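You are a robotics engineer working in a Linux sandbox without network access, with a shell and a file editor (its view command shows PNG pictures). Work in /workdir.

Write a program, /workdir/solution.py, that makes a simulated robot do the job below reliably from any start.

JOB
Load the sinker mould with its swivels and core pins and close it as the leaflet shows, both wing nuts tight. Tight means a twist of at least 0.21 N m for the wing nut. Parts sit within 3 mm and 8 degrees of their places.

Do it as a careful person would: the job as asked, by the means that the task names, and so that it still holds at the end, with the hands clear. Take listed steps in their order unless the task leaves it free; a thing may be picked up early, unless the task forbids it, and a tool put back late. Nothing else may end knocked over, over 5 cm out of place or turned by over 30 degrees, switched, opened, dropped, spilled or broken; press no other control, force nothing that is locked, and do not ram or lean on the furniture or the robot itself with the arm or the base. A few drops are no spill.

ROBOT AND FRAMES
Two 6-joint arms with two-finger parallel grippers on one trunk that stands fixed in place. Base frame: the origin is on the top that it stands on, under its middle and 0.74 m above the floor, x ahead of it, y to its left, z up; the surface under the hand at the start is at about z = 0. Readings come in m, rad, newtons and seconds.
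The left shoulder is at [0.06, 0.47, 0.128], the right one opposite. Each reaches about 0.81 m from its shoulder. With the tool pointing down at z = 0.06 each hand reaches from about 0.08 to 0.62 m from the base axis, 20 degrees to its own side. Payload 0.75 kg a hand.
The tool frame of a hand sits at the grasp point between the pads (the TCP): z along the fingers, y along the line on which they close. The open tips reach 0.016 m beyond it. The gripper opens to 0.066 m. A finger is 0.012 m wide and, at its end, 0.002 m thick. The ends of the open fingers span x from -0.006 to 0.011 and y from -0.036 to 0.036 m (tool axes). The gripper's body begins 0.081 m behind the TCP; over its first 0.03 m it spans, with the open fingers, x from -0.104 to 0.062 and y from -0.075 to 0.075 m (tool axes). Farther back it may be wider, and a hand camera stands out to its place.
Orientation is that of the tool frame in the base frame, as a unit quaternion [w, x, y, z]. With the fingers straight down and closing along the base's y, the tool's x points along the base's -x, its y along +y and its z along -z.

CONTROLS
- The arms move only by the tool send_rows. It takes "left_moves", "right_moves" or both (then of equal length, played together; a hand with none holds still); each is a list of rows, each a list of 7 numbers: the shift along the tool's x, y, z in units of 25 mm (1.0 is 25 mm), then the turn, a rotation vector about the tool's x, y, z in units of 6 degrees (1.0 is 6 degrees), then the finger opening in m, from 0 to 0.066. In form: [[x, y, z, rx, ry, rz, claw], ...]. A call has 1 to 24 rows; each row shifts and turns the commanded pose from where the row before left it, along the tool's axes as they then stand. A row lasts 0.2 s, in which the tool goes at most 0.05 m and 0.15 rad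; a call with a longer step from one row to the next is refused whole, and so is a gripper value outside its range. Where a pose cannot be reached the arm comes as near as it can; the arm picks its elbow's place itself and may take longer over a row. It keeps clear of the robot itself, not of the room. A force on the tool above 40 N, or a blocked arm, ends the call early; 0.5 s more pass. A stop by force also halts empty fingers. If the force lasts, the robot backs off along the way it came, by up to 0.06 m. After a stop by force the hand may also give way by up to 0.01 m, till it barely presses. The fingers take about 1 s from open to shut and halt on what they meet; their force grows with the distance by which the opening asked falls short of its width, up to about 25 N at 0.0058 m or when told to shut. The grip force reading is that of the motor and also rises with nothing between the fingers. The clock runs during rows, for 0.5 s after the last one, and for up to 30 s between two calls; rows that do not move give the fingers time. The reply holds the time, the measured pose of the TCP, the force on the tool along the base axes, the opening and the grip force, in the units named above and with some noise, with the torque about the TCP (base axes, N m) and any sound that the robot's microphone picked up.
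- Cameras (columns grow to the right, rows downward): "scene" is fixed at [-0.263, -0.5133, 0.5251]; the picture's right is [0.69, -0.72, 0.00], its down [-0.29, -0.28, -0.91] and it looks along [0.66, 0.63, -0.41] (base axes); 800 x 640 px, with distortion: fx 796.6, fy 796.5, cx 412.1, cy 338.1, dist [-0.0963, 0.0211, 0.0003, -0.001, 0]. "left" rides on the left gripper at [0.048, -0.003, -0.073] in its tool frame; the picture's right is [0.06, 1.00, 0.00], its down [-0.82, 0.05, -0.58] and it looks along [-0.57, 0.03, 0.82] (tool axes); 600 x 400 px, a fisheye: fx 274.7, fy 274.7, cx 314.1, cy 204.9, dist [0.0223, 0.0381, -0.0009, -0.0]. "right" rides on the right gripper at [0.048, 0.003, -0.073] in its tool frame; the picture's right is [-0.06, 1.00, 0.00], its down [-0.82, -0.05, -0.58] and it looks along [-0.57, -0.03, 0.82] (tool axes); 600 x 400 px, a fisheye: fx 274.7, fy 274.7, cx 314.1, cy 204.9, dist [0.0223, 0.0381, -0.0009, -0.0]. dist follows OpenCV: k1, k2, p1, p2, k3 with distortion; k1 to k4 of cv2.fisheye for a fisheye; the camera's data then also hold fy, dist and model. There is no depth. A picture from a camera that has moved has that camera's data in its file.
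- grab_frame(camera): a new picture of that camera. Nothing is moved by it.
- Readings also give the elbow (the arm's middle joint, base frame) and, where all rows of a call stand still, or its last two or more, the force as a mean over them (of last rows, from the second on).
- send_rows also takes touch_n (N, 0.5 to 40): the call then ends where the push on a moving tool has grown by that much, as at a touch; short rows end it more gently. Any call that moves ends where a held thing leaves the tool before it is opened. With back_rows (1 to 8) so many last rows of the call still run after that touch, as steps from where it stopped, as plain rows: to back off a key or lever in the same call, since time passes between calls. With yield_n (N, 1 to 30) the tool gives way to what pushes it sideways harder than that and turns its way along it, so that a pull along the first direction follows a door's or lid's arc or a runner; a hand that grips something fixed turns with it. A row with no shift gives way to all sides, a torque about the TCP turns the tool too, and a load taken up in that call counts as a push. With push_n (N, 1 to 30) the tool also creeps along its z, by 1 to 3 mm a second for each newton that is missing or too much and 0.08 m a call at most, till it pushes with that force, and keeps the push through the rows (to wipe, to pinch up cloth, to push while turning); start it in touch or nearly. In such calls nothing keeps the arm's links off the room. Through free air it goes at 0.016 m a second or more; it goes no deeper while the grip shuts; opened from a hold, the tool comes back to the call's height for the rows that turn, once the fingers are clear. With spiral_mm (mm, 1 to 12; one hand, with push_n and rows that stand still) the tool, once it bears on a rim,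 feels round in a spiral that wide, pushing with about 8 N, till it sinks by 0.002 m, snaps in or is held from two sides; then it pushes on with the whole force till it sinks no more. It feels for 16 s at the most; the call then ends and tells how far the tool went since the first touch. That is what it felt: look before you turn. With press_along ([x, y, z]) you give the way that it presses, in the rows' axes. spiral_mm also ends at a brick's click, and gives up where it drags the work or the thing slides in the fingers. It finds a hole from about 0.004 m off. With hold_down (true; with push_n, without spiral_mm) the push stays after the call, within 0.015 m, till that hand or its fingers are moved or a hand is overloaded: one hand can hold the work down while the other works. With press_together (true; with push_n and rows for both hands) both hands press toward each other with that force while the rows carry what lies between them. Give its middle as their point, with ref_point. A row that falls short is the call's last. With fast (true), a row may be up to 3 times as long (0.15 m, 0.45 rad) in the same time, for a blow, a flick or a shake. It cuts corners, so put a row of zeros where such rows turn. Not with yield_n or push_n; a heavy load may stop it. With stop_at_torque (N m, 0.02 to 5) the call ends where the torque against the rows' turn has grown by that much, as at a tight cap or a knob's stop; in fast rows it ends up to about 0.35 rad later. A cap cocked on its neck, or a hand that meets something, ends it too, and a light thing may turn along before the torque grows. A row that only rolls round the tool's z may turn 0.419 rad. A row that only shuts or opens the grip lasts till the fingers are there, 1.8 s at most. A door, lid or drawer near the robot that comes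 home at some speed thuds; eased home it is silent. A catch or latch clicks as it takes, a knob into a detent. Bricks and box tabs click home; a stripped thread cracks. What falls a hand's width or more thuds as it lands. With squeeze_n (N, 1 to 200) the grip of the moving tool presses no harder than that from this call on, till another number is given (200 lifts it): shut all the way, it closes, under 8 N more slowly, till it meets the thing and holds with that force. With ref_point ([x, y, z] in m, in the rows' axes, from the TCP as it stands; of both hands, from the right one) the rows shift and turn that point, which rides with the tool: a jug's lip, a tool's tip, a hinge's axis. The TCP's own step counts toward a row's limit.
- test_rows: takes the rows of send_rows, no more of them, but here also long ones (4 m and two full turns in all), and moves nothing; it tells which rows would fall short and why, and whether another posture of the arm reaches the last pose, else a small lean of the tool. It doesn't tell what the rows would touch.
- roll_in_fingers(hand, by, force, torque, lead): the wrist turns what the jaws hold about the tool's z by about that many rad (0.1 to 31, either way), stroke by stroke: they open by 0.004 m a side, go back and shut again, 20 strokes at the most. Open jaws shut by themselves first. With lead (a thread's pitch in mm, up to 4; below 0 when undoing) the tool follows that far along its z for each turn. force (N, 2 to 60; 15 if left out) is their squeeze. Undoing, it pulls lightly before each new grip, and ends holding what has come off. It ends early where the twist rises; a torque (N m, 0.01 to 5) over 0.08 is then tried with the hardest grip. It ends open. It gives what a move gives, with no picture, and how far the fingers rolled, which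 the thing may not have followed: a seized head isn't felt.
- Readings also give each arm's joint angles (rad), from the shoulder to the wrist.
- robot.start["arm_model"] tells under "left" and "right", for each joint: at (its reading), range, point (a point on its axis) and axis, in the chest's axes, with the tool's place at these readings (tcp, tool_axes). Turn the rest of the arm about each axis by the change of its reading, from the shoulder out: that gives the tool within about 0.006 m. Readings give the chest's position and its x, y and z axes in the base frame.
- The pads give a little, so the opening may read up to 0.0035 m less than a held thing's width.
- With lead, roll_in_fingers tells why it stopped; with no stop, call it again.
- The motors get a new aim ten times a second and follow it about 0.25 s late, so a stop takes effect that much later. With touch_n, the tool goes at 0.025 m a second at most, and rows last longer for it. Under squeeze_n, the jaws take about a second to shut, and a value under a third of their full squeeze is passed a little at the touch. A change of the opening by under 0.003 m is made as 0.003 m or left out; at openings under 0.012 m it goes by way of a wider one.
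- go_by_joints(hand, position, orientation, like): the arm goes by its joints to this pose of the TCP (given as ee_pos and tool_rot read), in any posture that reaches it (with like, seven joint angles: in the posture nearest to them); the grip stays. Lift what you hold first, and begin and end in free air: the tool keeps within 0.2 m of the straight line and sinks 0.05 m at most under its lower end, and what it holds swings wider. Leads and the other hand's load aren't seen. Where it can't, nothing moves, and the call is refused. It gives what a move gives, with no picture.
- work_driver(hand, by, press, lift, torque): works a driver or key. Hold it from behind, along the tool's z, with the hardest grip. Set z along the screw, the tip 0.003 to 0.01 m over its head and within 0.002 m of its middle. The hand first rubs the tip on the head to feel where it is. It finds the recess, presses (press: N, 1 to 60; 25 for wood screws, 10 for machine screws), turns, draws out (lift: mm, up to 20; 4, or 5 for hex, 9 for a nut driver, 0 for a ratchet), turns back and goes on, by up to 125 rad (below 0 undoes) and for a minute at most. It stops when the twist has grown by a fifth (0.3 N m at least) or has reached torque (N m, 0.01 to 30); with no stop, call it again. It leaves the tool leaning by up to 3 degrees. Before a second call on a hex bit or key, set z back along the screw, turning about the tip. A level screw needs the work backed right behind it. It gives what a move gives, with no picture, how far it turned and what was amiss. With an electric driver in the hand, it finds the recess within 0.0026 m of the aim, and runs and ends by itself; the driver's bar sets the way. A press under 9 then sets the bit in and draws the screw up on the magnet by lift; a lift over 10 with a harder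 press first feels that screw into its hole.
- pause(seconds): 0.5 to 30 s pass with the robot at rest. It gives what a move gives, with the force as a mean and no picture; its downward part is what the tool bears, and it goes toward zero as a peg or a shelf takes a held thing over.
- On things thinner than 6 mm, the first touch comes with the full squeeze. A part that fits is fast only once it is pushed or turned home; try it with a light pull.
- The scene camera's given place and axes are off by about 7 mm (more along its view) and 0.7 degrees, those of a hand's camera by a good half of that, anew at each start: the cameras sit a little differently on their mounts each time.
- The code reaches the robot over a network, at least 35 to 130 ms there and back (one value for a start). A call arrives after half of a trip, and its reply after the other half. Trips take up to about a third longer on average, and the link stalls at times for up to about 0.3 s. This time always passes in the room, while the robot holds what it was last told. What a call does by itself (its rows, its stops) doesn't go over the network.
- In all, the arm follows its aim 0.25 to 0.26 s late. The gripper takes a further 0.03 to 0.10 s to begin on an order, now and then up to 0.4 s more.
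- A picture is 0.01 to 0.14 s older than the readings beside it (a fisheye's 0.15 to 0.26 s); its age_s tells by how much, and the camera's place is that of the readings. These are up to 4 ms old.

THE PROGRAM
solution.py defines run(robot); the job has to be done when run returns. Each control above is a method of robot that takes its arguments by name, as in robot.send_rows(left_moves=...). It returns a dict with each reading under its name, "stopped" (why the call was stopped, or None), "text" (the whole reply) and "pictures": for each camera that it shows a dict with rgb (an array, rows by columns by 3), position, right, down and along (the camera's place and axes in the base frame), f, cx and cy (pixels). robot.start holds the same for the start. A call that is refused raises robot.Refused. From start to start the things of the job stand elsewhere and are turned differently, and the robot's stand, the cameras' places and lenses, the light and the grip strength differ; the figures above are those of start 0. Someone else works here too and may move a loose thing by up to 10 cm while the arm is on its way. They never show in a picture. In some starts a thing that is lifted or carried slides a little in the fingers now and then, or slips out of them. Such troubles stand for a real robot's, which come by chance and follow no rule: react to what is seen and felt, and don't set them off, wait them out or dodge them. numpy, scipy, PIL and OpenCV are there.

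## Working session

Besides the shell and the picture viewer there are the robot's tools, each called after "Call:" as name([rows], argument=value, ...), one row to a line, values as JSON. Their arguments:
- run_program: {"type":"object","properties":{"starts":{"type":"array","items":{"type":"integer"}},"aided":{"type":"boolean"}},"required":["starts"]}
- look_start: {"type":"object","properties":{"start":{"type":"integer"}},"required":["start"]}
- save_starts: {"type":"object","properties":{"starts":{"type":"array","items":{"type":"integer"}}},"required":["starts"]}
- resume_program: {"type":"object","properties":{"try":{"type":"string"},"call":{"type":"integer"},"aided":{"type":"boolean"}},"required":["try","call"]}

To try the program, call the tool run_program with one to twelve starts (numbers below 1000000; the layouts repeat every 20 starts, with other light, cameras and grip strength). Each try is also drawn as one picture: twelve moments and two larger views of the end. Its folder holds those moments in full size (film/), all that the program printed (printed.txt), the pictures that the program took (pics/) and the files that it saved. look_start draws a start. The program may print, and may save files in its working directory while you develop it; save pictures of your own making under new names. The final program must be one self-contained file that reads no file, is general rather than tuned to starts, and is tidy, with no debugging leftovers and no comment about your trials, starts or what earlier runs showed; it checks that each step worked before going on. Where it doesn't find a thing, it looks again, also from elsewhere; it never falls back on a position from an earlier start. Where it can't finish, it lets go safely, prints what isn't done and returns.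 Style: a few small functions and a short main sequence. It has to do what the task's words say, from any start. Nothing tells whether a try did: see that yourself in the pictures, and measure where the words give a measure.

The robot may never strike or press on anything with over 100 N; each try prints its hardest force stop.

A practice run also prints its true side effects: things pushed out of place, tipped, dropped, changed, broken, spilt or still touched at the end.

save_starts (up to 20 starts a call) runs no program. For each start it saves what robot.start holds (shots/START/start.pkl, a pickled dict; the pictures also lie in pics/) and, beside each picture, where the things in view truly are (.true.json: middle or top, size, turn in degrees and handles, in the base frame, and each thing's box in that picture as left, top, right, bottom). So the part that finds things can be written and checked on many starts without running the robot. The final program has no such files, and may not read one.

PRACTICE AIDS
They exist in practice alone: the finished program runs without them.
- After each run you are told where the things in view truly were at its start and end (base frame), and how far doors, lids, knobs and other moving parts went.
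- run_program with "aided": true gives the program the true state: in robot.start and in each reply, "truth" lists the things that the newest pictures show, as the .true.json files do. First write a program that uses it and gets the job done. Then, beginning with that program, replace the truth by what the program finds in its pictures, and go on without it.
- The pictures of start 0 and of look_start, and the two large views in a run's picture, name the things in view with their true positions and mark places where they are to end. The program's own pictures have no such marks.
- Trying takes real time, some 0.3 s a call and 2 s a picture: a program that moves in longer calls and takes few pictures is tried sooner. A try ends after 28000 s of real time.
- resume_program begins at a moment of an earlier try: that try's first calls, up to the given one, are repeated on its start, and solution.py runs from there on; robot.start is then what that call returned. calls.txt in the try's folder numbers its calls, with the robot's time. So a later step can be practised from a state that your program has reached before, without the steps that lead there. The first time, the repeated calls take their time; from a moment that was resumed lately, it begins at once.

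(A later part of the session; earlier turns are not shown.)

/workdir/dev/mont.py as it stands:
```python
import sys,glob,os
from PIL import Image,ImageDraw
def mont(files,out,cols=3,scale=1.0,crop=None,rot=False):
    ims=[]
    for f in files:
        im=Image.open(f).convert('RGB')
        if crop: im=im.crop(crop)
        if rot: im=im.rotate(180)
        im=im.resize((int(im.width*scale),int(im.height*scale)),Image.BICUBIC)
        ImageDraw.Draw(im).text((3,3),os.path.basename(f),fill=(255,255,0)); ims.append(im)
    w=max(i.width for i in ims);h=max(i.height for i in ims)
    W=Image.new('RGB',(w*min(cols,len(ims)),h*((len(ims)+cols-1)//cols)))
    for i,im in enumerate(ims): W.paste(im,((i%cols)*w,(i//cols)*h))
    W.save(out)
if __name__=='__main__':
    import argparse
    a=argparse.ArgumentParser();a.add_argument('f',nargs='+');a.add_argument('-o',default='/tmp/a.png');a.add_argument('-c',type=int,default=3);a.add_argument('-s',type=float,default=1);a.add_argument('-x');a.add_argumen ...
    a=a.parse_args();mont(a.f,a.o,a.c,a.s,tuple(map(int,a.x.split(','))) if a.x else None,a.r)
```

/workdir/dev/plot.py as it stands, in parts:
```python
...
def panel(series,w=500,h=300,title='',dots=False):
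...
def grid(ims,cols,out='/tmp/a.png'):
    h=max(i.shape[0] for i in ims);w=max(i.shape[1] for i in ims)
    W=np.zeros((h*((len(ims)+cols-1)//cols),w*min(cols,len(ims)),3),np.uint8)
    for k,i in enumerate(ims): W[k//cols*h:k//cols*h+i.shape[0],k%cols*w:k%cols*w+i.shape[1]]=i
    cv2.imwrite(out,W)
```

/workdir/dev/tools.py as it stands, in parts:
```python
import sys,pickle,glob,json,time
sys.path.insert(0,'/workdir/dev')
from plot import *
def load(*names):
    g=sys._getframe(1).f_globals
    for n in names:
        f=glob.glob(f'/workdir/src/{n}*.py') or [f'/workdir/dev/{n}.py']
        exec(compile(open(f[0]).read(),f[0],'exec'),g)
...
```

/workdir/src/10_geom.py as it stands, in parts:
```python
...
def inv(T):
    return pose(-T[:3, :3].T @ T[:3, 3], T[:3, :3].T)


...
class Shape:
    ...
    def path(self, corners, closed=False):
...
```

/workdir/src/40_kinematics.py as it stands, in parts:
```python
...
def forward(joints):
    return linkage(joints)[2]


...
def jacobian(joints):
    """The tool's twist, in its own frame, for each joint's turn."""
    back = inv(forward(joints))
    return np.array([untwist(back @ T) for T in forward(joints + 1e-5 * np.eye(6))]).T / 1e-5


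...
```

```bash
cd /workdir/runs/011_start1 && ls | tr '\n' ' ' && cut -c1-170 log.txt
```

```text
calls.txt film film.png log.txt o0024.jpg o0026.jpg o0036.jpg o0039.jpg o0042.jpg o0044.jpg o0053.jpg o0063.jpg o0065.jpg o0068.jpg o0071.jpg o0073.jpg o0079.jpg o0082.jpg o0085.jpg o0088.jpg o0097.jpg o0107.jpg o0117.jpg o0121.jpg o0131.jpg o0141.jpg o0151.jpg o0161.jpg o0171.jpg o0181.jpg o0184.jpg pics printed.txt solution.py v0024.pkl v0026.pkl v0036.pkl v0039.pkl v0042.pkl v0044.pkl v0053.pkl v0063.pkl v0065.pkl v0068.pkl v0071.pkl v0073.pkl v0079.pkl v0082.pkl v0085.pkl v0088.pkl v0097.pkl v0107.pkl v0117.pkl v0121.pkl v0131.pkl v0141.pkl v0151.pkl v0161.pkl v0171.pkl v0181.pkl v0184.pkl    2     grip (14,) -> 14.4 force 0.0
   5     grip (36,) -> 36.3 force 0.0
   8     grip (66.0,) -> 65.9 force 0.0
  10 bearings left 0.7911693539992781 [-352.13 -10.12 0.56 | -0.0 0.0 0.5] [1.05 -3.84 0.34 | 0.1 0.3 0.3]
  12     grip (14,) -> 13.7 force 0.1
  15     grip (36,) -> 35.9 force 0.1
  18     grip (66.0,) -> 65.9 force 0.1
  20 bearings right 0.8297384590552833 [-357.71 -22.44 0.82 | 0.0 0.1 0.8] [3.59 -1.08 -6.81 | -0.4 -0.1 -0.3]
  20 ===== dowel 0.11102548480575844 left [5.10 0.00 17.86 | -0.0 -170.0 -0.0]
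  21     travel to [  45.65 -486.64  203.94] miss [0.56 0.86 0.71] ang 0.09 
  22     travel to [ 84.25 330.2   78.57] miss [ 0.9  -0.99 -0.8 ] ang 0.37 
  23     grip (17.0,) -> 17.0 force 0.1
  24 look left share 0.90 tip [ 85.57 328.1   79.09] open 17.0 F [-3.5  0.8 -1.8]
  24   refit part share 0.89 moved [-0.29 0.10 -0.05 | 0.0 0.2 -0.0] at [ 84.71 330.1   34.45] z [ 0. -0.  1.]
  25     glide to [ 83.97 330.3   52.53] miss [-0.29  0.54 -0.28] ang 0.20 
  26 look left share 0.89 tip [ 83.52 330.85  52.05] open 17.0 F [ 1.4 -1.4  0. ]
  26   refit part share 0.90 moved [0.27 -0.04 0.03 | -0.0 -0.6 -0.0] at [ 84.98 330.06  34.48] z [-0.01 -0.    1.  ]
  27     glide to [ 84.2  330.27  38.55] miss [-0.58 -0.25 -0.05] ang 0.04 
  35     settle to [ 84.2  330.27  38.55] miss [-0.37 -0.36  0.35] ang 0.04 False
  36 look left share 0.88 tip [ 84.1  329.98  38.79] open 17.0 F [-1.4  0.6 -1.5]
  37     grip (0, 200) -> 6.7 force 33.1
  39 look left share 0.89 tip [ 84.64 330.72  38.68] open 6.7 F [ 1.8 -0.7  0.3]
  39   refit part share 0.66 moved [-0.30 -0.02 -0.24 | 0.9 -2.0 0.2] at [ 85.6  330.29  34.6 ] z [-0.04  0.03  1.  ]
  40     glide to [ 84.64 330.72  52.68] miss [-1.62  0.46 -0.95] ang 0.24 
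  41     glide to [ 83.02 331.18  71.73] miss [-1.44  0.3  -0.3 ] ang 0.15 
  42 look left share 0.83 tip [ 81.75 331.44  71.53] open 6.7 F [-2.7  0.5 -0.3]
  42   refit part share 0.65 moved [0.02 0.06 0.22 | -1.0 1.3 -0.2] at [ 82.53 331.26  67.23] z [-0.02  0.    1.  ]
  43     travel to [66.27 97.97 80.82] miss [ 0.45 -0.    0.63] ang 0.27 
  44 look left share 0.86 tip [67.71 98.31 81.57] open 6.7 F [ 9.2 -9.   2.2]
  44   refit part share 0.51 moved [0.09 -0.04 -0.01 | 0.4 0.3 0.1] at [68.31 98.22 77.28] z [0.   0.01 1.  ]
  44   refit lower share 0.82 moved [-0.17 -0.14 -0.46 | -0.1 -0.1 0.1] at [ 0.02 -0.31 -0.35] z [-0.  0.  1.]
  45     glide to [66.2  97.91 61.33] miss [ 0.33  1.   -0.82] ang 0.13 
  47     glide to [66.2  97.91 61.33] miss [0.31 0.38 1.4 ] ang 0.29 
  48     glide to [66.2  97.91 61.33] miss [-1.18  1.75 -1.3 ] ang 0.52 
  49     glide to [66.2  97.91 61.33] miss [1.16 0.48 0.55] ang 0.30 
  52     settle to [66.2  97.91 61.33] miss [0.21 0.31 1.01] ang 0.17 False
  53 look left share 0.83 tip [66.54 98.13 61.78] open 6.7 F [-3.9  3.9 -1.8]
  53   refit part share 0.46 moved [-0.00 0.12 -0.07 | -0.7 -0.3 -0.1] at [67.22 98.29 57.56] z [-0.   -0.01  1.  ]
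  53   refit lower share 0.78 moved [-0.01 -0.22 -0.59 | -0.2 0.1 -0.1] at [-0.18 -0.25 -0.19] z [0. 0. 1.]
  54     glide to [66.34 97.67 57.14] miss [-0.04  0.23 -0.93] ang 0.33 
  57     glide to [66.34 97.67 57.14] miss [-0.16 -0.05  1.28] ang 0.20 
  58     glide to [66.34 97.67 57.14] miss [ 0.26 -0.61  1.25] ang 0.42 
  59     glide to [66.34 97.67 57.14] miss [-0.26  0.47  1.09] ang 0.20 
  60     glide to [66.34 97.67 57.14] miss [-1.14  0.8   1.27] ang 0.24 
  61     glide to [66.34 97.67 57.14] miss [-0.09 -0.15  1.51] ang 0.12 
  61     settle to [66.34 97.67 57.14] miss [-0.09 -0.15  1.51] ang 0.12 False
  62     glide to [66.34 97.67 51.64] miss [ 0.5   0.24 -1.19] ang 0.33 
  63 look left share 0.82 tip [66.95 97.83 50.3 ] open 6.7 F [ 7.1 -5.9  1.6]
  64     glide to [66.34 97.67 39.14] miss [0.52 0.31 1.93] ang 0.30 
  65 look left share 0.79 tip [66.71 97.82 41.28] open 6.7 F [ 2.6 -2.8  5.2]
  65   refit part share 0.38 moved [-0.03 -0.04 -0.38 | -0.4 0.6 -0.1] at [67.38 97.95 37.42] z [ 0.01 -0.    1.  ]
  66     grip (15.0,) -> 14.8 force 0.0
  67     glide to [67.46 97.06 59.72] miss [-0.29  0.78 -3.19] ang 0.25 
  68 look left share 0.80 tip [67.28 97.8  56.45] open 14.8 F [-3.7  4.2 -1.4]
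  68   refit part share 0.61 moved [-0.49 -0.07 -0.00 | 0.9 -0.5 0.0] at [66.89 97.88 37.42] z [ 0.   -0.02  1.  ]
  68 ===== dowel 2.6779559466008034 left [8.58 0.00 14.82 | -0.0 -145.0 -0.0]
  69     travel to [ 82.51 289.33  79.31] miss [-0.18 -0.42 -1.32] ang 0.10 
  70     grip (17.0,) -> 17.8 force 0.0
  71 look left share 0.88 tip [ 80.87 288.4   78.99] open 17.8 F [-2.6  0.   0.1]
  71   refit part share 0.39 moved [-0.63 0.41 -0.01 | -0.0 -0.1 -0.0] at [ 84.37 290.41  34.49] z [-0.  0.  1.]
  72     glide to [ 81.87 289.75  53.31] miss [ 1.33 -1.22 -2.02] ang 0.09 
  73 look left share 0.88 tip [ 83.   288.44  51.06] open 17.8 F [ 9.1 -3.4  0.1]
  73   refit part share 0.30 moved [0.01 0.28 -0.00 | -0.0 0.0 -0.0] at [ 84.37 290.69  34.49] z [-0.  0.  1.]
  74     glide to [ 81.88 290.03  39.3 ] miss [ 0.66  0.27 -1.4 ] ang 0.22 
  75     glide to [ 81.88 290.03  39.3 ] miss [ 1.67 -0.2  -0.24] ang 0.34 
  77     glide to [ 81.88 290.03  39.3 ] miss [-0.18  0.25 -0.84] ang 0.15 
  78     glide to [ 81.88 290.03  39.3 ] miss [ 0.14  0.1  -0.77] ang 0.09 
  78     settle to [ 81.88 290.03  39.3 ] miss [ 0.14  0.1  -0.77] ang 0.09 True
  79 look left share 0.89 tip [ 81.62 290.51  38.98] open 17.8 F [ 6.7 -1.8 -1.5]
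  80     grip (0, 200) -> 6.7 force 33.5
  82 look left share 0.90 tip [ 82.02 289.99  38.88] open 6.7 F [ 4.8 -1.5  0.1]
  82   refit part share 0.32 moved [0.40 -0.19 0.63 | -0.5 -1.0 -0.2] at [ 84.3  290.47  33.9 ] z [-0.02 -0.01  1.  ]
  83     glide to [ 82.02 289.99  52.88] miss [-0.82 -0.11 -0.63] ang 0.37 
  84     glide to [ 81.2  289.88  72.25] miss [-1.14  0.5   1.  ] ang 0.48 
  85 look left share 0.88 tip [ 80.88 290.22  72.66] open 6.7 F [-7.3  1.5 -2.1]
  85   refit part share 0.33 moved [0.28 0.03 0.39 | -1.4 3.5 -1.0] at [ 82.14 290.69  67.52] z [ 0.06 -0.02  1.  ]
  87     travel to [ 66.55 -99.53  81.56] miss [-3.93 -0.78 -5.04] ang 0.76 
  88 look left share 0.83 tip [  62.86 -100.49   72.44] open 6.7 F [-4.7  5.3 -2.9]
  88   refit part share 0.33 moved [0.11 -0.14 0.17 | -0.6 -0.2 -0.5] at [ 63.25 -99.07  67.31] z [ 0.02 -0.02  1.  ]
  88   refit lower share 0.90 moved [0.10 0.25 -0.24 | 0.1 -0.1 0.0] at [ 0.13  0.26 -0.27] z [-0. -0.  1.]
  89     glide to [ 66.59 -99.09  62.4 ] miss [0.19 1.13 0.03] ang 0.10 
  91     glide to [ 66.59 -99.09  62.4 ] miss [-0.24  1.46 -4.55] ang 0.46 
  92     glide to [ 66.59 -99.09  62.4 ] miss [0.13 0.58 2.74] ang 0.19 
  93     glide to [ 66.59 -99.09  62.4 ] miss [ 0.17 -0.19  2.58] ang 0.17 
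  94     glide to [ 66.59 -99.09  62.4 ] miss [-0.05 -0.43  5.13] ang 0.20 
  95     glide to [ 66.59 -99.09  62.4 ] miss [-1.79  1.56 -7.29] ang 0.70 
  96     glide to [ 66.59 -99.09  62.4 ] miss [ 0.7  -0.58 -2.15] ang 0.26 
  96     settle to [ 66.59 -99.09  62.4 ] miss [ 0.7  -0.58 -2.15] ang 0.26 False
  97 look left share 0.79 tip [ 67.03 -99.34  63.58] open 6.7 F [ 8.4 -8.1  0.6]
  97   refit part share 0.49 moved [0.12 -0.04 0.08 | -0.1 -0.5 -0.1] at [ 67.57 -98.06  58.44] z [-0.   -0.01  1.  ]
  97   refit lower share 0.92 moved [0.02 0.17 -0.58 | 0.2 -0.2 0.1] at [-0.08  0.12 -0.54] z [-0. -0.  1.]
  98     glide to [ 66.5  -99.06  58.07] miss [-0.26  0.33  3.23] ang 0.36 
  99     glide to [ 66.5  -99.06  58.07] miss [-0.86 -0.12 -1.24] ang 0.05 
 100     glide to [ 66.5  -99.06  58.07] miss [ 0.2  -0.    1.46] ang 0.33 
 101     glide to [ 66.5  -99.06  58.07] miss [-0.37  0.26 -3.  ] ang 0.23 
 102     glide to [ 66.5  -99.06  58.07] miss [-0.64  1.04  1.25] ang 0.42 
 103     glide to [ 66.5  -99.06  58.07] miss [ 0.13 -0.28  3.9 ] ang 0.36 
 104     glide to [ 66.5  -99.06  58.07] miss [-0.27  0.3  -0.55] ang 0.19 
 105     settle to [ 66.5  -99.06  58.07] miss [-0.28  0.3  -0.44] ang 0.15 False
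 106     glide to [ 66.5  -99.06  52.57] miss [0.07 0.33 3.89] ang 0.20 
 107 look left share 0.82 tip [ 66.66 -99.37  56.83] open 6.7 F [-12.3  14.6  -1.6]
 108     glide to [ 66.5  -99.06  58.07] miss [ 0.22 -0.08 -1.24] ang 0.20 
 109     glide to [ 66.5  -99.06  58.07] miss [ 0.52  0.36 -0.67] ang 0.17 
 111     glide to [ 66.5  -99.06  58.07] miss [ 0.02  0.29 -1.19] ang 0.16 
 112     glide to [ 66.5  -99.06  58.07] miss [ 0.11  0.51 -0.17] ang 0.36 
 115     glide to [ 66.5  -99.06  58.07] miss [ 0.31 -0.    3.52] ang 0.29 
 115     settle to [ 66.5  -99.06  58.07] miss [ 0.31 -0.    3.52] ang 0.29 False
 116     glide to [ 66.5  -99.06  52.57] miss [ 1.17 -1.45  2.11] ang 0.53 
 117 look left share 0.83 tip [  67.47 -100.55   55.04] open 6.7 F [ 3.9 -3.2  3.2]
 118     glide to [ 66.5  -99.06  58.07] miss [-1.05 -0.08  1.82] ang 0.34 
 119     glide to [ 66.5  -99.06  58.07] miss [ 0.04 -0.17  0.97] ang 0.06 
 119     settle to [ 66.5  -99.06  58.07] miss [ 0.04 -0.17  0.97] ang 0.06 True
 120     glide to [ 66.5  -99.06  52.57] miss [-0.11 -1.4   4.53] ang 0.34 
 121 look left share 0.82 tip [  66.61 -100.25   57.24] open 6.7 F [-12.8  15.1  -1.8]
 123     glide to [ 66.5  -99.06  58.07] miss [ 1.55 -1.88  4.93] ang 0.57 
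 124     glide to [ 66.5  -99.06  58.07] miss [-0.14 -0.72 -2.55] ang 0.34 
 125     glide to [ 66.5  -99.06  58.07] miss [ 0.44 -0.27 -1.36] ang 0.05 
 126     glide to [ 66.5  -99.06  58.07] miss [ 0.48  0.26 -2.2 ] ang 0.28 
 127     glide to [ 66.5  -99.06  58.07] miss [ 0.23 -0.06  3.15] ang 0.48 
 128     glide to [ 66.5  -99.06  58.07] miss [0.01 0.28 1.83] ang 0.24 
 129     glide to [ 66.5  -99.06  58.07] miss [-0.01  0.01  0.52] ang 0.14 
 129     settle to [ 66.5  -99.06  58.07] miss [-0.01  0.01  0.52] ang 0.14 False
 130     glide to [ 66.5  -99.06  52.57] miss [ 1.38 -0.2   2.94] ang 0.27 
 131 look left share 0.80 tip [ 67.67 -99.61  55.31] open 6.7 F [-11.3  13.   -1.7]
 132     glide to [ 66.5  -99.06  58.07] miss [ 1.51 -0.24 -2.7 ] ang 0.26 
 133     glide to [ 66.5  -99.06  58.07] miss [ 1.11 -0.38 -2.74] ang 0.41 
 134     glide to [ 66.5  -99.06  58.07] miss [ 0.3  -0.99  2.36] ang 0.35 
 135     glide to [ 66.5  -99.06  58.07] miss [ 0.11 -0.47 -1.99] ang 0.22 
 136     glide to [ 66.5  -99.06  58.07] miss [-1.03  0.42 -0.06] ang 0.32 
 138     glide to [ 66.5  -99.06  58.07] miss [ 0.27 -0.53 -2.76] ang 0.35 
 139     glide to [ 66.5  -99.06  58.07] miss [-0.55 -0.12 -0.78] ang 0.03 
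 139     settle to [ 66.5  -99.06  58.07] miss [-0.55 -0.12 -0.78] ang 0.03 False
 140     glide to [ 66.5  -99.06  52.57] miss [0.17 0.23 2.57] ang 0.23 
 141 look left share 0.69 tip [ 65.58 -98.1   55.14] open 6.7 F [ 7.1 -9.2  3.2]
 142     glide to [ 66.5  -99.06  58.07] miss [-0.25 -0.08  1.93] ang 0.23 
 143     glide to [ 66.5  -99.06  58.07] miss [ 0.44 -0.06 -2.88] ang 0.33 
 144     glide to [ 66.5  -99.06  58.07] miss [ 1.26  0.01 -3.02] ang 0.34 
 145     glide to [ 66.5  -99.06  58.07] miss [0.13 0.17 1.12] ang 0.08 
 146     glide to [ 66.5  -99.06  58.07] miss [ 1.12 -1.04  5.81] ang 0.48 
 147     glide to [ 66.5  -99.06  58.07] miss [0.15 0.41 2.95] ang 0.30 
 148     glide to [ 66.5  -99.06  58.07] miss [-0.05  1.19  1.88] ang 0.28 
 149     glide to [ 66.5  -99.06  58.07] miss [ 0.48 -1.22  8.65] ang 0.56 
 149     settle to [ 66.5  -99.06  58.07] miss [ 0.48 -1.22  8.65] ang 0.56 False
 150     glide to [ 66.5  -99.06  52.57] miss [ 0.13 -1.54  2.33] ang 0.55 
 151 look left share 0.80 tip [  67.84 -101.     55.13] open 6.7 F [ 0.  -1.5  1.3]
 152     glide to [ 66.5  -99.06  58.07] miss [-0.8   0.41 -0.58] ang 0.32 
 154     glide to [ 66.5  -99.06  58.07] miss [ 0.08  0.08 -1.4 ] ang 0.10 
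 155     glide to [ 66.5  -99.06  58.07] miss [ 0.72  0.65 -1.49] ang 0.42 
 156     glide to [ 66.5  -99.06  58.07] miss [-0.67  1.02 -0.41] ang 0.22 
 159     settle to [ 66.5  -99.06  58.07] miss [-0.44  0.69  1.79] ang 0.11 False
 160     glide to [ 66.5  -99.06  52.57] miss [ 0.02 -0.33  2.68] ang 0.17 
 161 look left share 0.83 tip [ 66.52 -99.38  55.07] open 6.7 F [-4.9  5.8 -0.5]
 162     glide to [ 66.5  -99.06  58.07] miss [-0.42  0.65  2.55] ang 0.30 
 163     glide to [ 66.5  -99.06  58.07] miss [-0.83  0.06 -2.75] ang 0.53 
 164     glide to [ 66.5  -99.06  58.07] miss [ 0.44 -0.02 -3.1 ] ang 0.23 
 165     glide to [ 66.5  -99.06  58.07] miss [ 1.28 -0.41  2.15] ang 0.30 
 166     glide to [ 66.5  -99.06  58.07] miss [-0.01  0.33  2.56] ang 0.36 
 167     glide to [ 66.5  -99.06  58.07] miss [ 0.61 -0.4   3.58] ang 0.23 
 168     glide to [ 66.5  -99.06  58.07] miss [ 0.57 -0.42 -2.71] ang 0.37 
 169     glide to [ 66.5  -99.06  58.07] miss [ 1.57 -1.94  6.69] ang 0.99 
 169     settle to [ 66.5  -99.06  58.07] miss [ 1.57 -1.94  6.69] ang 0.99 False
 170     glide to [ 66.5  -99.06  52.57] miss [ 0.3  -2.43  2.12] ang 0.70 
 171 look left share 0.82 tip [  66.8  -101.6    54.71] open 6.7 F [ 6.4 -8.1  1.6]
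 172     glide to [ 66.5  -99.06  58.07] miss [ 0.7  -0.06  2.49] ang 0.45 
 173     glide to [ 66.5  -99.06  58.07] miss [-0.12 -0.37 -1.91] ang 0.06 
 174     glide to [ 66.5  -99.06  58.07] miss [-0.82 -0.   -2.97] ang 0.18 
 175     glide to [ 66.5  -99.06  58.07] miss [-1.5   0.62 -1.53] ang 0.53 
 176     glide to [ 66.5  -99.06  58.07] miss [ 0.53 -1.27  6.33] ang 0.48 
 177     glide to [ 66.5  -99.06  58.07] miss [ 0.05 -0.19  3.2 ] ang 0.45 
 178     glide to [ 66.5  -99.06  58.07] miss [ 0.07 -0.61  1.42] ang 0.17 
 179     glide to [ 66.5  -99.06  58.07] miss [ 0.51  0.04 -1.04] ang 0.19 
 179     settle to [ 66.5  -99.06  58.07] miss [ 0.51  0.04 -1.04] ang 0.19 False
 180     glide to [ 66.5  -99.06  40.07] miss [ 1.16 -3.58 14.66] ang 1.74 
 181 look left share 0.78 tip [  67.85 -102.64   54.74] open 6.7 F [ 8.7 -8.1  9.8]
 181   refit part share 0.59 moved [-0.35 -0.13 -0.27 | 0.1 1.8 -0.1] at [  68.57 -101.42   49.64] z [-0.    0.06  1.  ]
 182     grip (15.0,) -> 14.8 force 0.1
 183     glide to [  69.03 -103.07   74.52] miss [-0.12 -0.15 -1.95] ang 0.24 
 184 look left share 0.80 tip [  68.66 -102.94   72.68] open 14.8 F [ 10.9 -12.2   1.3]
 184   refit part share 0.32 moved [-0.75 0.81 -0.00 | -0.1 -0.1 0.1] at [  67.83 -100.62   49.64] z [-0.01  0.06  1.  ]
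```

View /workdir/runs/011_start1/film.png

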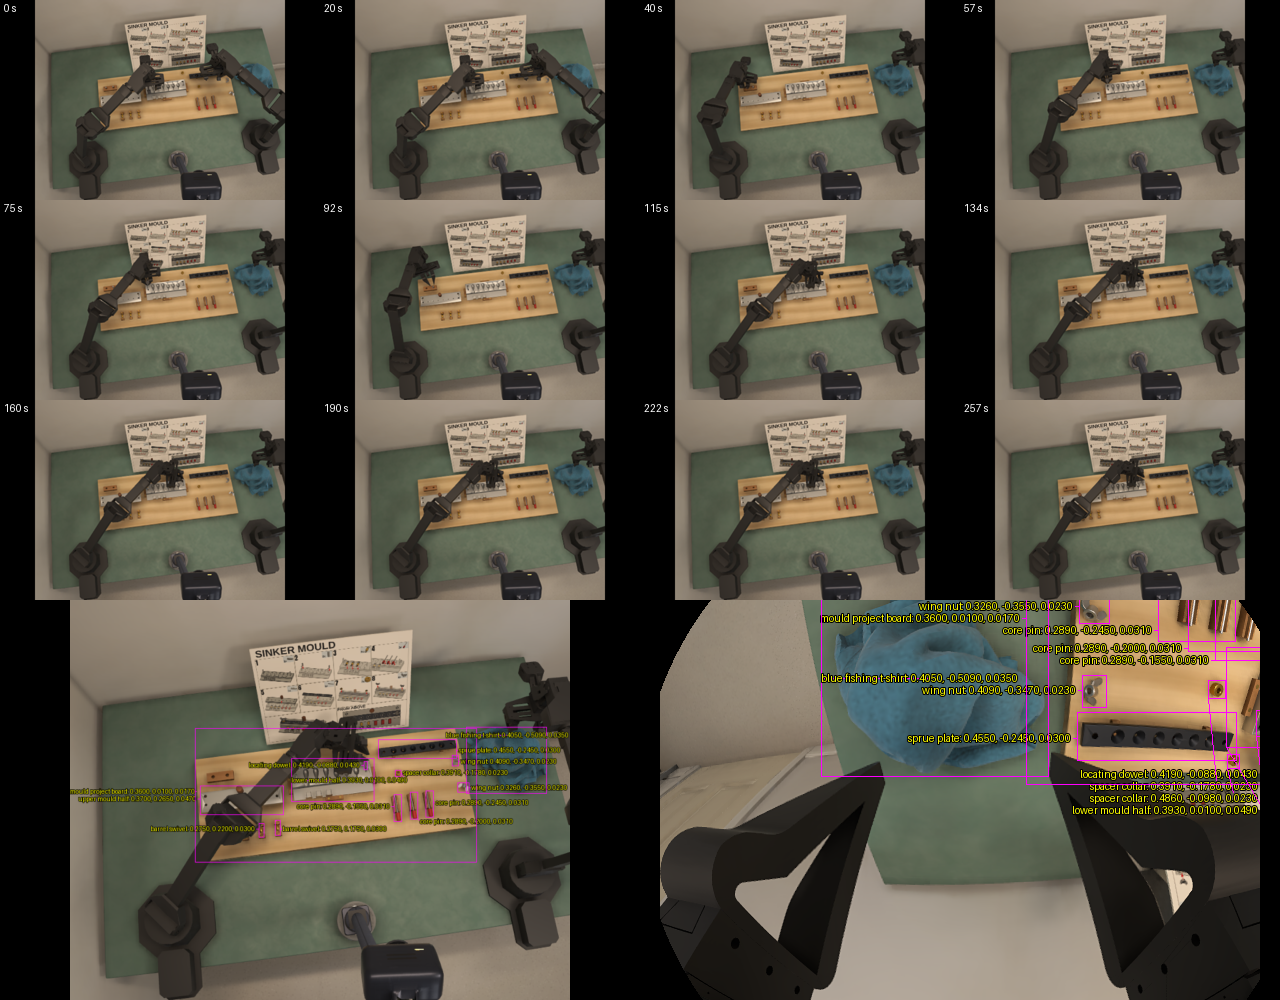

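```bash
cd /workdir && head -c 1500 runs/011_start1/calls.txt; cat > /tmp/a.py <<'E'
import sys; sys.path.insert(0,'/workdir/dev')
from tools import *
load('10','40')
L=pickle.load(open('runs/010_start1/log.pkl','rb'))
tags=[l[0] for l in L]; R=np.array([l[1] for l in L]);A=np.array([l[2] for l in L])
tau=[]
for l in L:
    q=l[1];T=forward(q);J=jacobian(q); tau.append(J[:3].T@(T[:3,:3].T@l[5])/1000+J[3:].T@(T[:3,:3].T@l[6]))
tau=np.array(tau)
print(len(L),R[0]); print([ (t,tags.index(t)) for t in dict.fromkeys(tags)])
ims=[panel([1000*(R-A)[:,j]],600,200,'q-aim %d'%j) for j in range(6)]
ims2=[panel([tau[:,j]],600,200,'tau %d'%j) for j in range(6)]
grid([x for p in zip(ims,ims2) for x in p],2)
E
python3 /tmp/a.py
```

```text
1 0.8 s go_by_joints
2 2.1 s send_rows
3 3.1 s send_rows
4 3.2 s grab_frame
5 4.2 s send_rows
6 5.2 s send_rows
7 5.2 s grab_frame
8 6.4 s send_rows
9 7.4 s send_rows
10 7.5 s grab_frame
11 14.3 s go_by_joints
12 15.7 s send_rows
13 16.7 s send_rows
14 16.8 s grab_frame
15 17.9 s send_rows
16 18.9 s send_rows
17 19.0 s grab_frame
18 20.2 s send_rows
19 21.1 s send_rows
20 21.2 s grab_frame
21 29.6 s send_rows
22 33.5 s send_rows
23 34.8 s send_rows
24 34.9 s grab_frame
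25 37.2 s send_rows
26 37.3 s grab_frame
27 39.2 s send_rows
28 40.0 s send_rows
29 40.7 s send_rows
30 41.6 s send_rows
31 42.4 s send_rows
32 43.3 s send_rows
33 44.0 s send_rows
34 44.8 s send_rows
35 45.6 s send_rows
36 45.7 s grab_frame
37 46.7 s send_rows
38 47.9 s send_rows
39 48.0 s grab_frame
40 50.6 s send_rows
41 52.6 s send_rows
42 52.7 s grab_frame
43 57.0 s send_rows
44 57.1 s grab_frame
45 59.2 s send_rows
46 60.0 s send_rows
47 61.6 s send_rows
48 63.1 s send_rows
49 64.7 s send_rows
50 65.5 s send_rows
51 66.3 s send_rows
52 67.0 s send_rows
53 67.1 s grab_frame
54 68.8 s send_rows
55 69.6 s send_rows
56 70.4 s send_rows
57 72.0 s send_rows
58 73.5 s send_rows
59 75.1 s send_rows
60 76.7 s send_rows
61 78.3 s send_rows
62 80.7 s send_rows
63 80.7 s grab_frame
64 83.5 s send_rows
65 83.5 s grab_frame
66 84.6 s send_rows
67 87.2 s send_rows
68 87.3 s grab_frame
69 91.6 s send_rows
70 92.4 s send_rows
71 92.5 s grab_frame
72 94.8 s send_rows
73 94.8 s grab_frame
74 96.7 s send_rows
75 98.2 s send_162 [-0.87  0.52 -0.48  0.    1.53 -0.  ]
[(0.01, 0), (0.02, 12), (0.05, 24), (0.1, 36), (0.2, 48), (0.4, 60), ('kick', 72), ('zero', 73), ('one', 132)]
```

View /tmp/a.png

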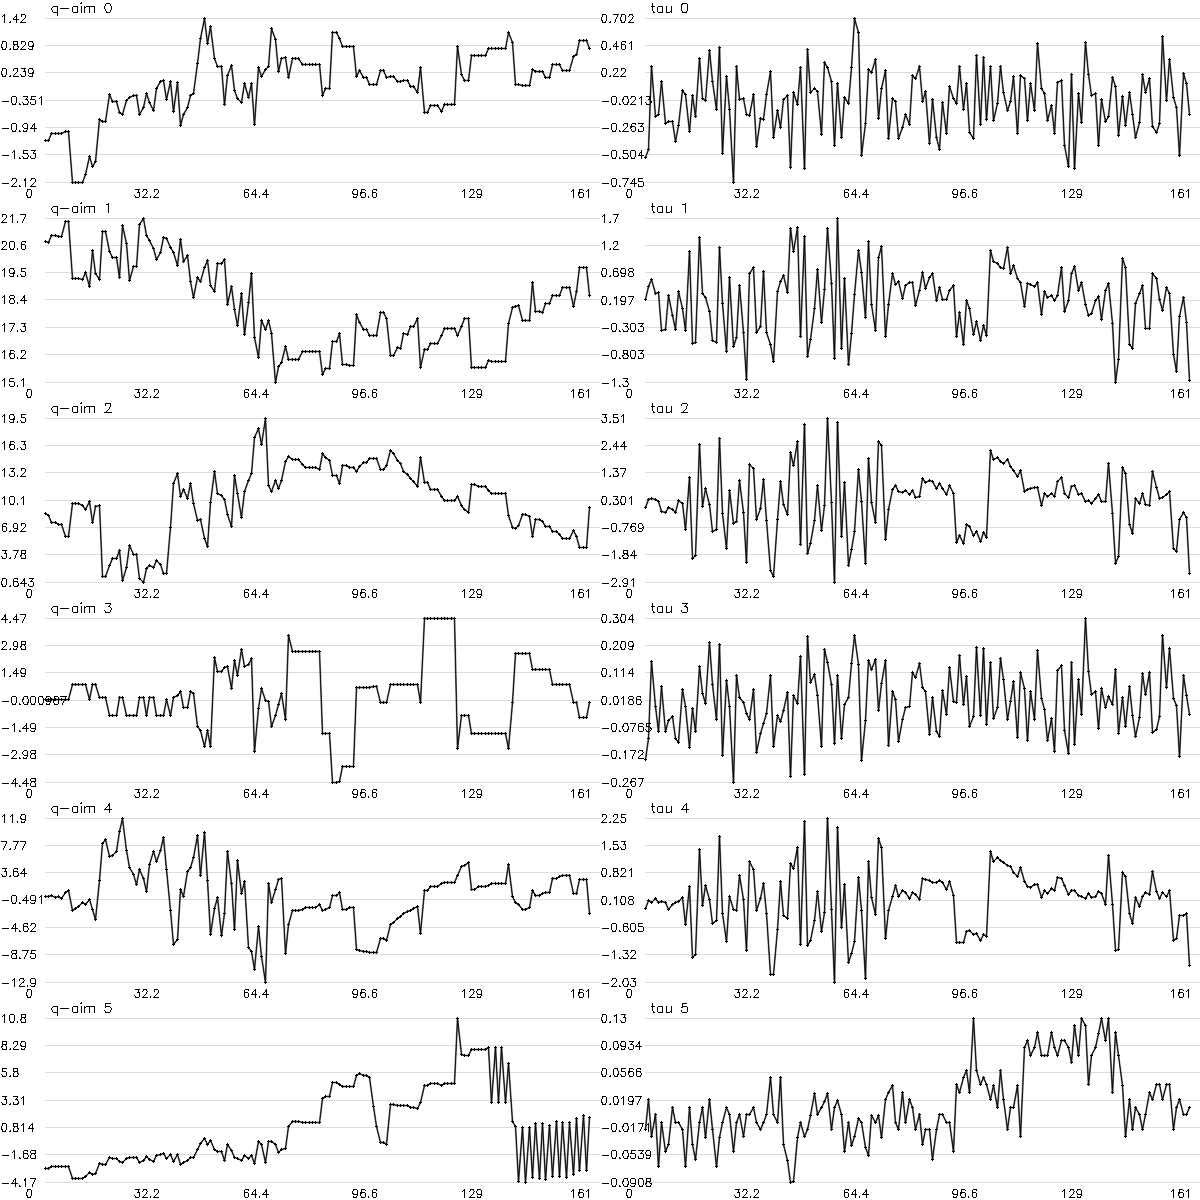

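```bash
cd /workdir/runs/011_start1 && python3 ../../dev/mont.py o0026.jpg o0039.jpg o0053.jpg o0065.jpg o0068.jpg o0073.jpg o0085.jpg o0097.jpg o0161.jpg -x 420,200,860,560 -c 3
```

```text
(no output)
```

View /tmp/a.png

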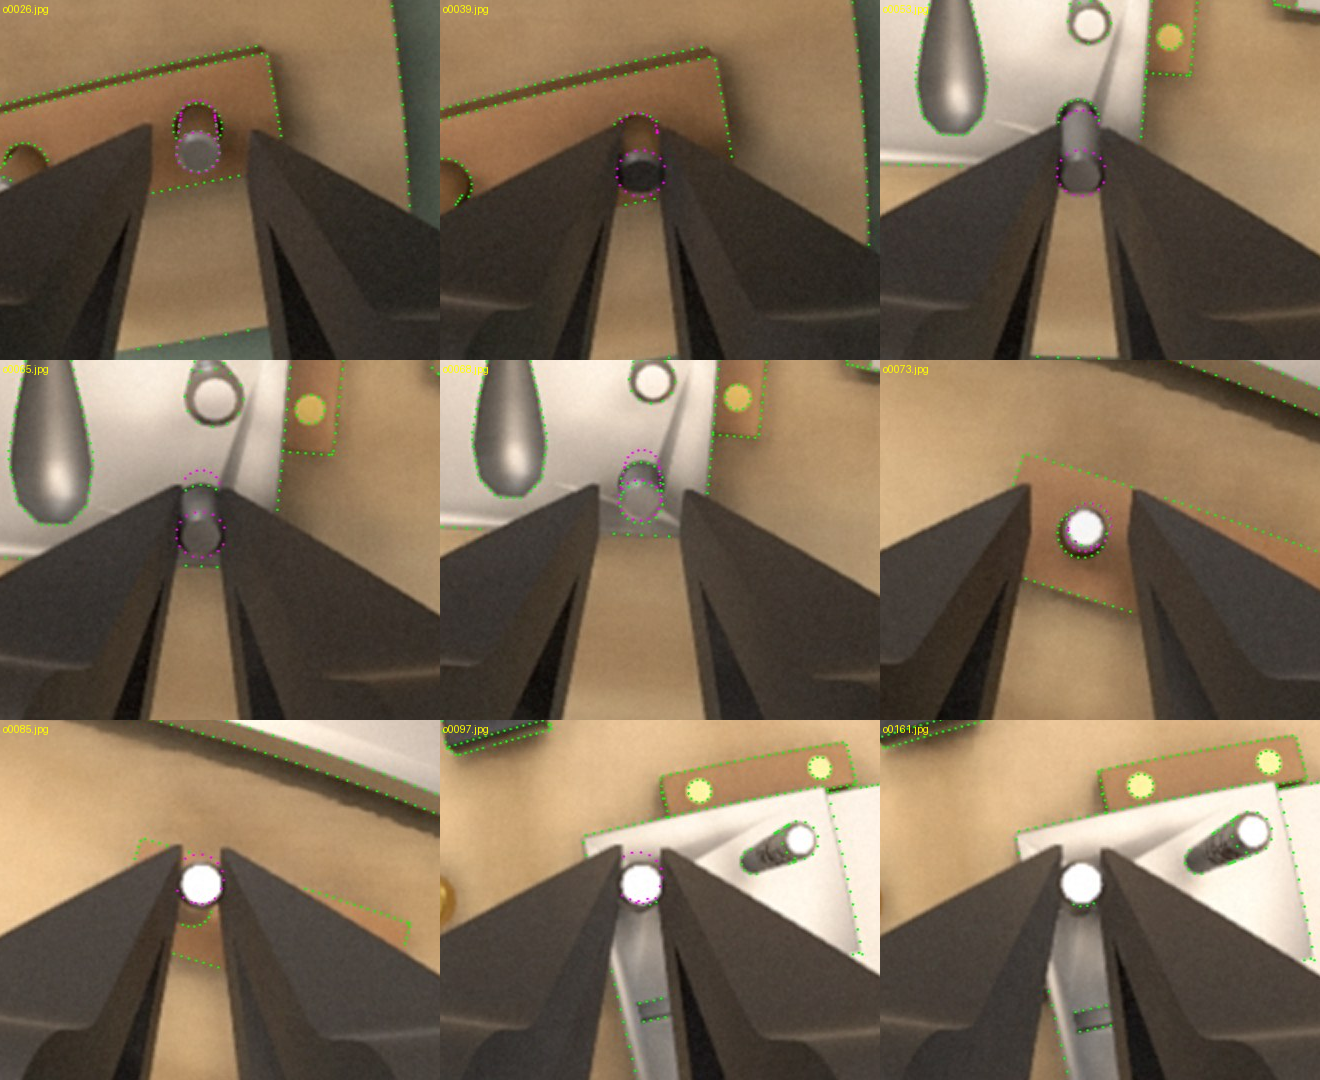

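```bash
cd /workdir && cat > /tmp/a.py <<'E'
import sys; sys.path.insert(0,'/workdir/dev')
from tools import *
load('10','40')
L=pickle.load(open('runs/010_start1/log.pkl','rb'))
tags=[l[0] for l in L]; R=np.array([l[1] for l in L]);A=np.array([l[2] for l in L]); Q=np.array([l[3] for l in L])
print(Q[20],R[20],L[20][5],L[20][6])
F=np.array([l[5] for l in L]);M=np.array([l[6] for l in L])
# torques under J^T with either sign of torque
for sg in (1,-1):
    tau=[]
    for l in L:
        q=l[1];T=forward(q);J=jacobian(q); tau.append(J[:3].T@(T[:3,:3].T@l[5])/1000+sg*J[3:].T@(T[:3,:3].T@l[6]))
    tau=np.array(tau); print(sg,tau[12:72].std(0))
c,s=np.cos(R[0,0]),np.sin(R[0,0]); Rz=np.array([[c,s,0],[-s,c,0],[0,0,1]])
D=np.c_[F@Rz.T,M@Rz.T,1000*(R-A)][12:72]
print(D.std(0)); print(np.corrcoef(D.T))
E
python3 /tmp/a.py
```

```text
[0.87 0.52 0.   1.09 0.   1.54 0.  ] [-0.87  0.52 -0.49 -0.    1.54 -0.  ] [ 2.  -2.   1.3] [0.05 0.01 0.02]
1 [0.3  0.77 1.62 0.12 1.05 0.03]
-1 [0.31 0.87 1.71 0.13 1.13 0.03]
[5.48 0.61 1.85 0.03 0.08 0.03 0.69 1.53 4.82 1.21 5.67 0.77]
[[ 1.   -0.01  0.9  -0.07  0.51 -0.03 -0.11  0.15  0.14  0.01 -0.59 -0.21]
 [-0.01  1.   -0.04 -0.03 -0.05 -0.24  0.11 -0.23  0.12 -0.14 -0.1   0.16]
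 [ 0.9  -0.04  1.   -0.03  0.64 -0.06 -0.09  0.26 -0.16 -0.05 -0.35 -0.17]
 [-0.07 -0.03 -0.03  1.    0.01  0.11  0.32 -0.1  -0.    0.06  0.11  0.23]
 [ 0.51 -0.05  0.64  0.01  1.    0.13 -0.09  0.18 -0.24 -0.15  0.02 -0.06]
 [-0.03 -0.24 -0.06  0.11  0.13  1.   -0.17 -0.07  0.07 -0.08  0.08 -0.18]
 [-0.11  0.11 -0.09  0.32 -0.09 -0.17  1.   -0.41  0.22 -0.29 -0.05  0.95]
 [ 0.15 -0.23  0.26 -0.1   0.18 -0.07 -0.41  1.   -0.74 -0.04  0.4  -0.42]
 [ 0.14  0.12 -0.16 -0.   -0.24  0.07  0.22 -0.74  1.    0.22 -0.76  0.22]
 [ 0.01 -0.14 -0.05  0.06 -0.15 -0.08 -0.29 -0.04  0.22  1.   -0.19 -0.28]
 [-0.59 -0.1  -0.35  0.11  0.02  0.08 -0.05  0.4  -0.76 -0.19  1.   -0.01]
 [-0.21  0.16 -0.17  0.23 -0.06 -0.18  0.95 -0.42  0.22 -0.28 -0.01  1.  ]]
```

```bash
cd /workdir && cat > /tmp/a.py <<'E'
import sys; sys.path.insert(0,'/workdir/dev')
from tools import *
load('10','40')
np.set_printoptions(precision=1,suppress=True,linewidth=170)
L=pickle.load(open('runs/010_start1/log.pkl','rb'))
for i in list(range(80,124)):
    l=L[i]; Q=np.array(l[3]); q=np.array([-Q[0],Q[1],Q[3]-np.pi/2,Q[4],Q[5],Q[6]])
    d=inv(forward(l[2]))@forward(l[1])
    print(i,l[0],'%.1f'%l[4],1000*(q-l[2]),1000*(l[1]-l[2]),l[5],np.round(100*np.array(l[6])))
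E
python3 /tmp/a.py
```

```text
80 zero 161.3 [-0.3 17.5 12.1 -3.  -1.6 -2. ] [ 0.4 16.4 13.8  2.7 -1.6  1.3] [-0.8  1.4 -0.4] [-3. -8.  2.]
81 zero 162.0 [-0.3 17.5 12.1 -3.  -1.6 -2. ] [ 0.4 16.3 13.5  2.7 -1.2  1.3] [-0.3  1.2 -1. ] [-5. -9.  0.]
82 kick 163.8 [-0.3 17.5 12.1  2.   1.4 -3. ] [-0.3 15.4 15.4 -1.8 -2.1  3.4] [-2.2  2.4 -1.5] [ 7. -6.  4.]
83 zero 164.6 [-0.3 17.5 12.1  2.   1.4 -3. ] [-0.1 15.7 14.9 -1.8 -1.9  3.6] [-2.1  2.6 -1. ] [ 1. -4.  2.]
84 zero 165.4 [-0.3 17.5 12.1  2.   1.4 -3. ] [-0.1 15.7 14.6 -1.8 -1.6  3.6] [-2.7  1.9 -1.4] [ 2. -7.  2.]
85 zero 166.2 [-0.3 17.5 12.1  3.   1.4 -3. ] [ 1.1 16.8 12.8 -4.5  0.1  4.9] [-1.8  1.9 -1.4] [ 7. -2.  6.]
86 zero 166.9 [-0.3 17.5 12.1  3.   1.4 -3. ] [ 1.1 16.8 12.8 -4.5  0.1  4.9] [-2.4  1.7 -0.5] [ 4. -4.  2.]
87 zero 167.7 [-0.3 17.5 12.1  3.   1.4 -3. ] [ 1.  17.1 12.  -4.5  0.7  4.8] [-2.7  1.8 -1. ] [ 4. -6.  0.]
88 zero 168.5 [-0.3 17.5 12.1  3.   1.4 -3. ] [ 0.8 15.8 14.1 -3.6 -2.   4.6] [-1.8  2.  -0.5] [ 6. -4.  0.]
89 zero 169.3 [-0.3 17.5 12.1  3.   1.4 -5. ] [ 0.8 15.8 14.1 -3.6 -2.   4.6] [-1.6  0.9 -0.4] [ 9. -5.  1.]
90 zero 170.1 [-0.3 17.5 11.1  3.   1.4 -5. ] [ 0.8 15.8 13.8 -3.6 -1.6  4.6] [-1.7  2.3 -0.8] [ 8. -6.  1.]
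91 zero 170.8 [-0.3 17.5 11.1  3.   1.4 -5. ] [ 0.8 15.8 13.8 -3.6 -1.6  4.6] [-0.9  0.9 -1. ] [ 1. -4.  5.]
92 kick 172.6 [-0.3 17.5 14.1 -0.  -7.6 -7. ] [ 0.2 17.8 13.4  0.7 -7.9  5.6] [ 3.  -3.6  1. ] [-4. -5. -4.]
93 zero 173.4 [-0.3 17.5 14.1 -0.  -7.6 -7. ] [ 0.3 17.5 13.9  0.7 -8.1  5.7] [ 3.4 -3.1  0.1] [-3. -9. -3.]
94 zero 174.2 [-0.3 17.5 14.1 -0.  -7.6 -7. ] [ 0.1 17.3 14.4  0.7 -8.3  5.5] [ 2.8 -3.5  1.2] [-6. -8. -5.]
95 zero 174.9 [-0.3 17.5 14.1 -0.  -7.6 -7. ] [ 0.1 17.3 14.4  0.7 -8.3  5.5] [ 2.5 -2.4 -0.3] [-1. -4. -6.]
96 zero 175.7 [-0.3 17.5 16.1 -0.  -7.6 -7. ] [-0.  17.  14.8  0.7 -8.5  5.4] [ 1.7 -2.9  0. ] [ 1. -4. -3.]
97 zero 176.5 [-0.3 17.5 16.1 -0.  -7.6 -3. ] [-0.  17.  14.8  0.7 -8.5  2.7] [ 2.  -3.1  0.9] [ -1.  -7. -13.]
98 zero 177.2 [-0.3 17.5 16.1 -0.  -7.6 -2. ] [-0.  17.  14.8  0.7 -8.5  0.9] [ 2.9 -2.1  0.4] [-3. -6. -6.]
99 zero 178.0 [-0.3 17.5 16.1 -0.  -7.6 -2. ] [ 0.3 17.9 13.6 -0.1 -6.4 -0.6] [ 2.5 -3.6  1.1] [-3. -8. -4.]
100 zero 178.8 [-0.3 15.5 16.1 -0.  -7.6 -2. ] [ 0.3 17.9 13.6 -0.1 -6.4 -0.6] [ 2.9 -2.2  0.5] [-4. -8. -5.]
101 zero 179.6 [-0.3 15.5 16.1 -0.  -7.6 -2. ] [ 0.1 17.7 14.  -0.1 -6.5 -0.7] [ 2.2 -3.1  0.9] [-7. -5. -4.]
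102 kick 181.3 [-0.3 15.5 16.1 -0.  -3.6 -5. ] [ 0.2 16.2 15.8  0.8 -4.2  2.9] [-4.1  5.8 -2.6] [-2. -6. -2.]
103 zero 182.1 [-0.3 15.5 16.1 -0.  -3.6 -5. ] [ 0.2 16.2 15.4  0.8 -3.9  2.9] [-4.2  4.5 -2.3] [-8. -9. -4.]
104 zero 182.8 [-0.3 15.5 16.1 -0.  -1.6 -5. ] [ 0.  16.5 14.6  0.8 -3.3  2.8] [-4.3  5.  -2.2] [-7. -7. -1.]
105 zero 183.6 [-0.3 15.5 14.1 -0.  -1.6 -5. ] [ 0.  16.5 14.3  0.8 -3.   2.8] [-3.4  5.1 -2. ] [-4. -7. -6.]
106 zero 184.4 [-0.3 15.5 14.1 -0.  -1.6 -5. ] [ 0.1 17.1 13.3  0.8 -2.6  2.8] [-3.6  4.5 -1.9] [-1. -9. -2.]
107 zero 185.2 [-0.3 17.5 14.1 -0.  -1.6 -5. ] [ 0.1 17.1 13.   0.8 -2.3  2.8] [-3.7  4.  -2.7] [-5. -5.  2.]
108 zero 186.0 [-0.3 17.5 14.1 -0.  -1.6 -5. ] [-0.1 17.4 12.5  0.8 -2.1  2.7] [-3.6  4.2 -1.8] [-7. -9. -1.]
109 zero 186.7 [-0.3 17.5 14.1 -0.  -1.6 -5. ] [-0.1 17.4 12.2  0.8 -1.7  2.7] [-2.6  3.7 -2. ] [-6. -6. -1.]
110 zero 187.5 [-0.3 17.5 14.1 -0.  -1.6 -5. ] [-0.2 17.7 11.6  0.8 -1.5  2.5] [-3.   2.7 -1.5] [-6. -5. -4.]
111 zero 188.3 [-0.3 17.5 14.1 -0.  -1.6 -5. ] [ 0.3 15.7 14.9 -0.1 -5.5  3.1] [-3.1  4.2 -1.4] [-3. -9.  3.]
112 kick 190.0 [-0.3 17.5 11.1 -3.   3.4 -7. ] [-0.6 16.4 12.   4.5  1.   4.6] [-1.1  2.1  0. ] [ 7. 12. -9.]
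113 zero 190.8 [-0.3 17.5 11.1 -3.   3.4 -5. ] [-0.6 16.4 12.   4.5  1.   4.6] [-1.2  1.1 -0.8] [  5.  15. -10.]
114 zero 191.6 [-0.3 17.5 11.1 -3.   3.4 -5. ] [-0.5 16.7 11.3  4.5  1.5  4.8] [-0.9  1.7 -0.9] [ 3.  7. -8.]
115 zero 192.3 [-0.3 17.5 11.1 -3.   3.4 -5. ] [-0.5 16.7 11.3  4.5  1.5  4.8] [-1.4  1.6 -0.8] [ 4.  9. -9.]
116 zero 193.1 [-0.3 17.5 11.1 -3.   3.4 -5. ] [-0.5 16.7 11.3  4.5  1.5  4.8] [-0.4  2.3 -0.9] [  5.  10. -11.]
117 zero 193.9 [-0.3 17.5 11.1 -3.   3.4 -5. ] [-0.6 17.  10.4  4.5  2.   4.7] [0.  0.5 0.3] [ 4.  9. -8.]
118 zero 194.7 [-0.3 17.5 11.1 -3.   3.4 -5. ] [-0.4 17.3 10.   4.5  2.2  4.8] [-0.7  1.2 -0.6] [ 2. 10. -8.]
119 zero 195.4 [-0.3 17.5 11.1 -3.   3.4 -5. ] [-0.4 17.3 10.   4.5  2.2  4.8] [-0.9  0.7 -0.4] [ 0. 10. -8.]
120 zero 196.2 [-0.3 17.5 11.1 -3.   3.4 -5. ] [-0.4 17.3 10.   4.5  2.2  4.8] [-0.9  1.2 -0.4] [  4.  12. -11.]
121 zero 197.0 [-0.3 17.5 11.1 -3.   3.4 -5. ] [-0.4 17.3 10.   4.5  2.2  4.8] [-1.1  0.6 -0.2] [ 4. 13. -9.]
122 kick 198.7 [-0.3 17.5 11.1  2.   5.4 -9. ] [ 0.8 17.  10.4 -2.7  3.2 10.8] [-2.2  3.3 -0.9] [-5. -8. -8.]
123 zero 199.5 [-0.3 17.5 11.1  2.   5.4 -9. ] [ 0.2 17.4  9.5 -0.8  4.6  7.5] [-1.7  2.8 -1.7] [  3.  -2. -10.]
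```

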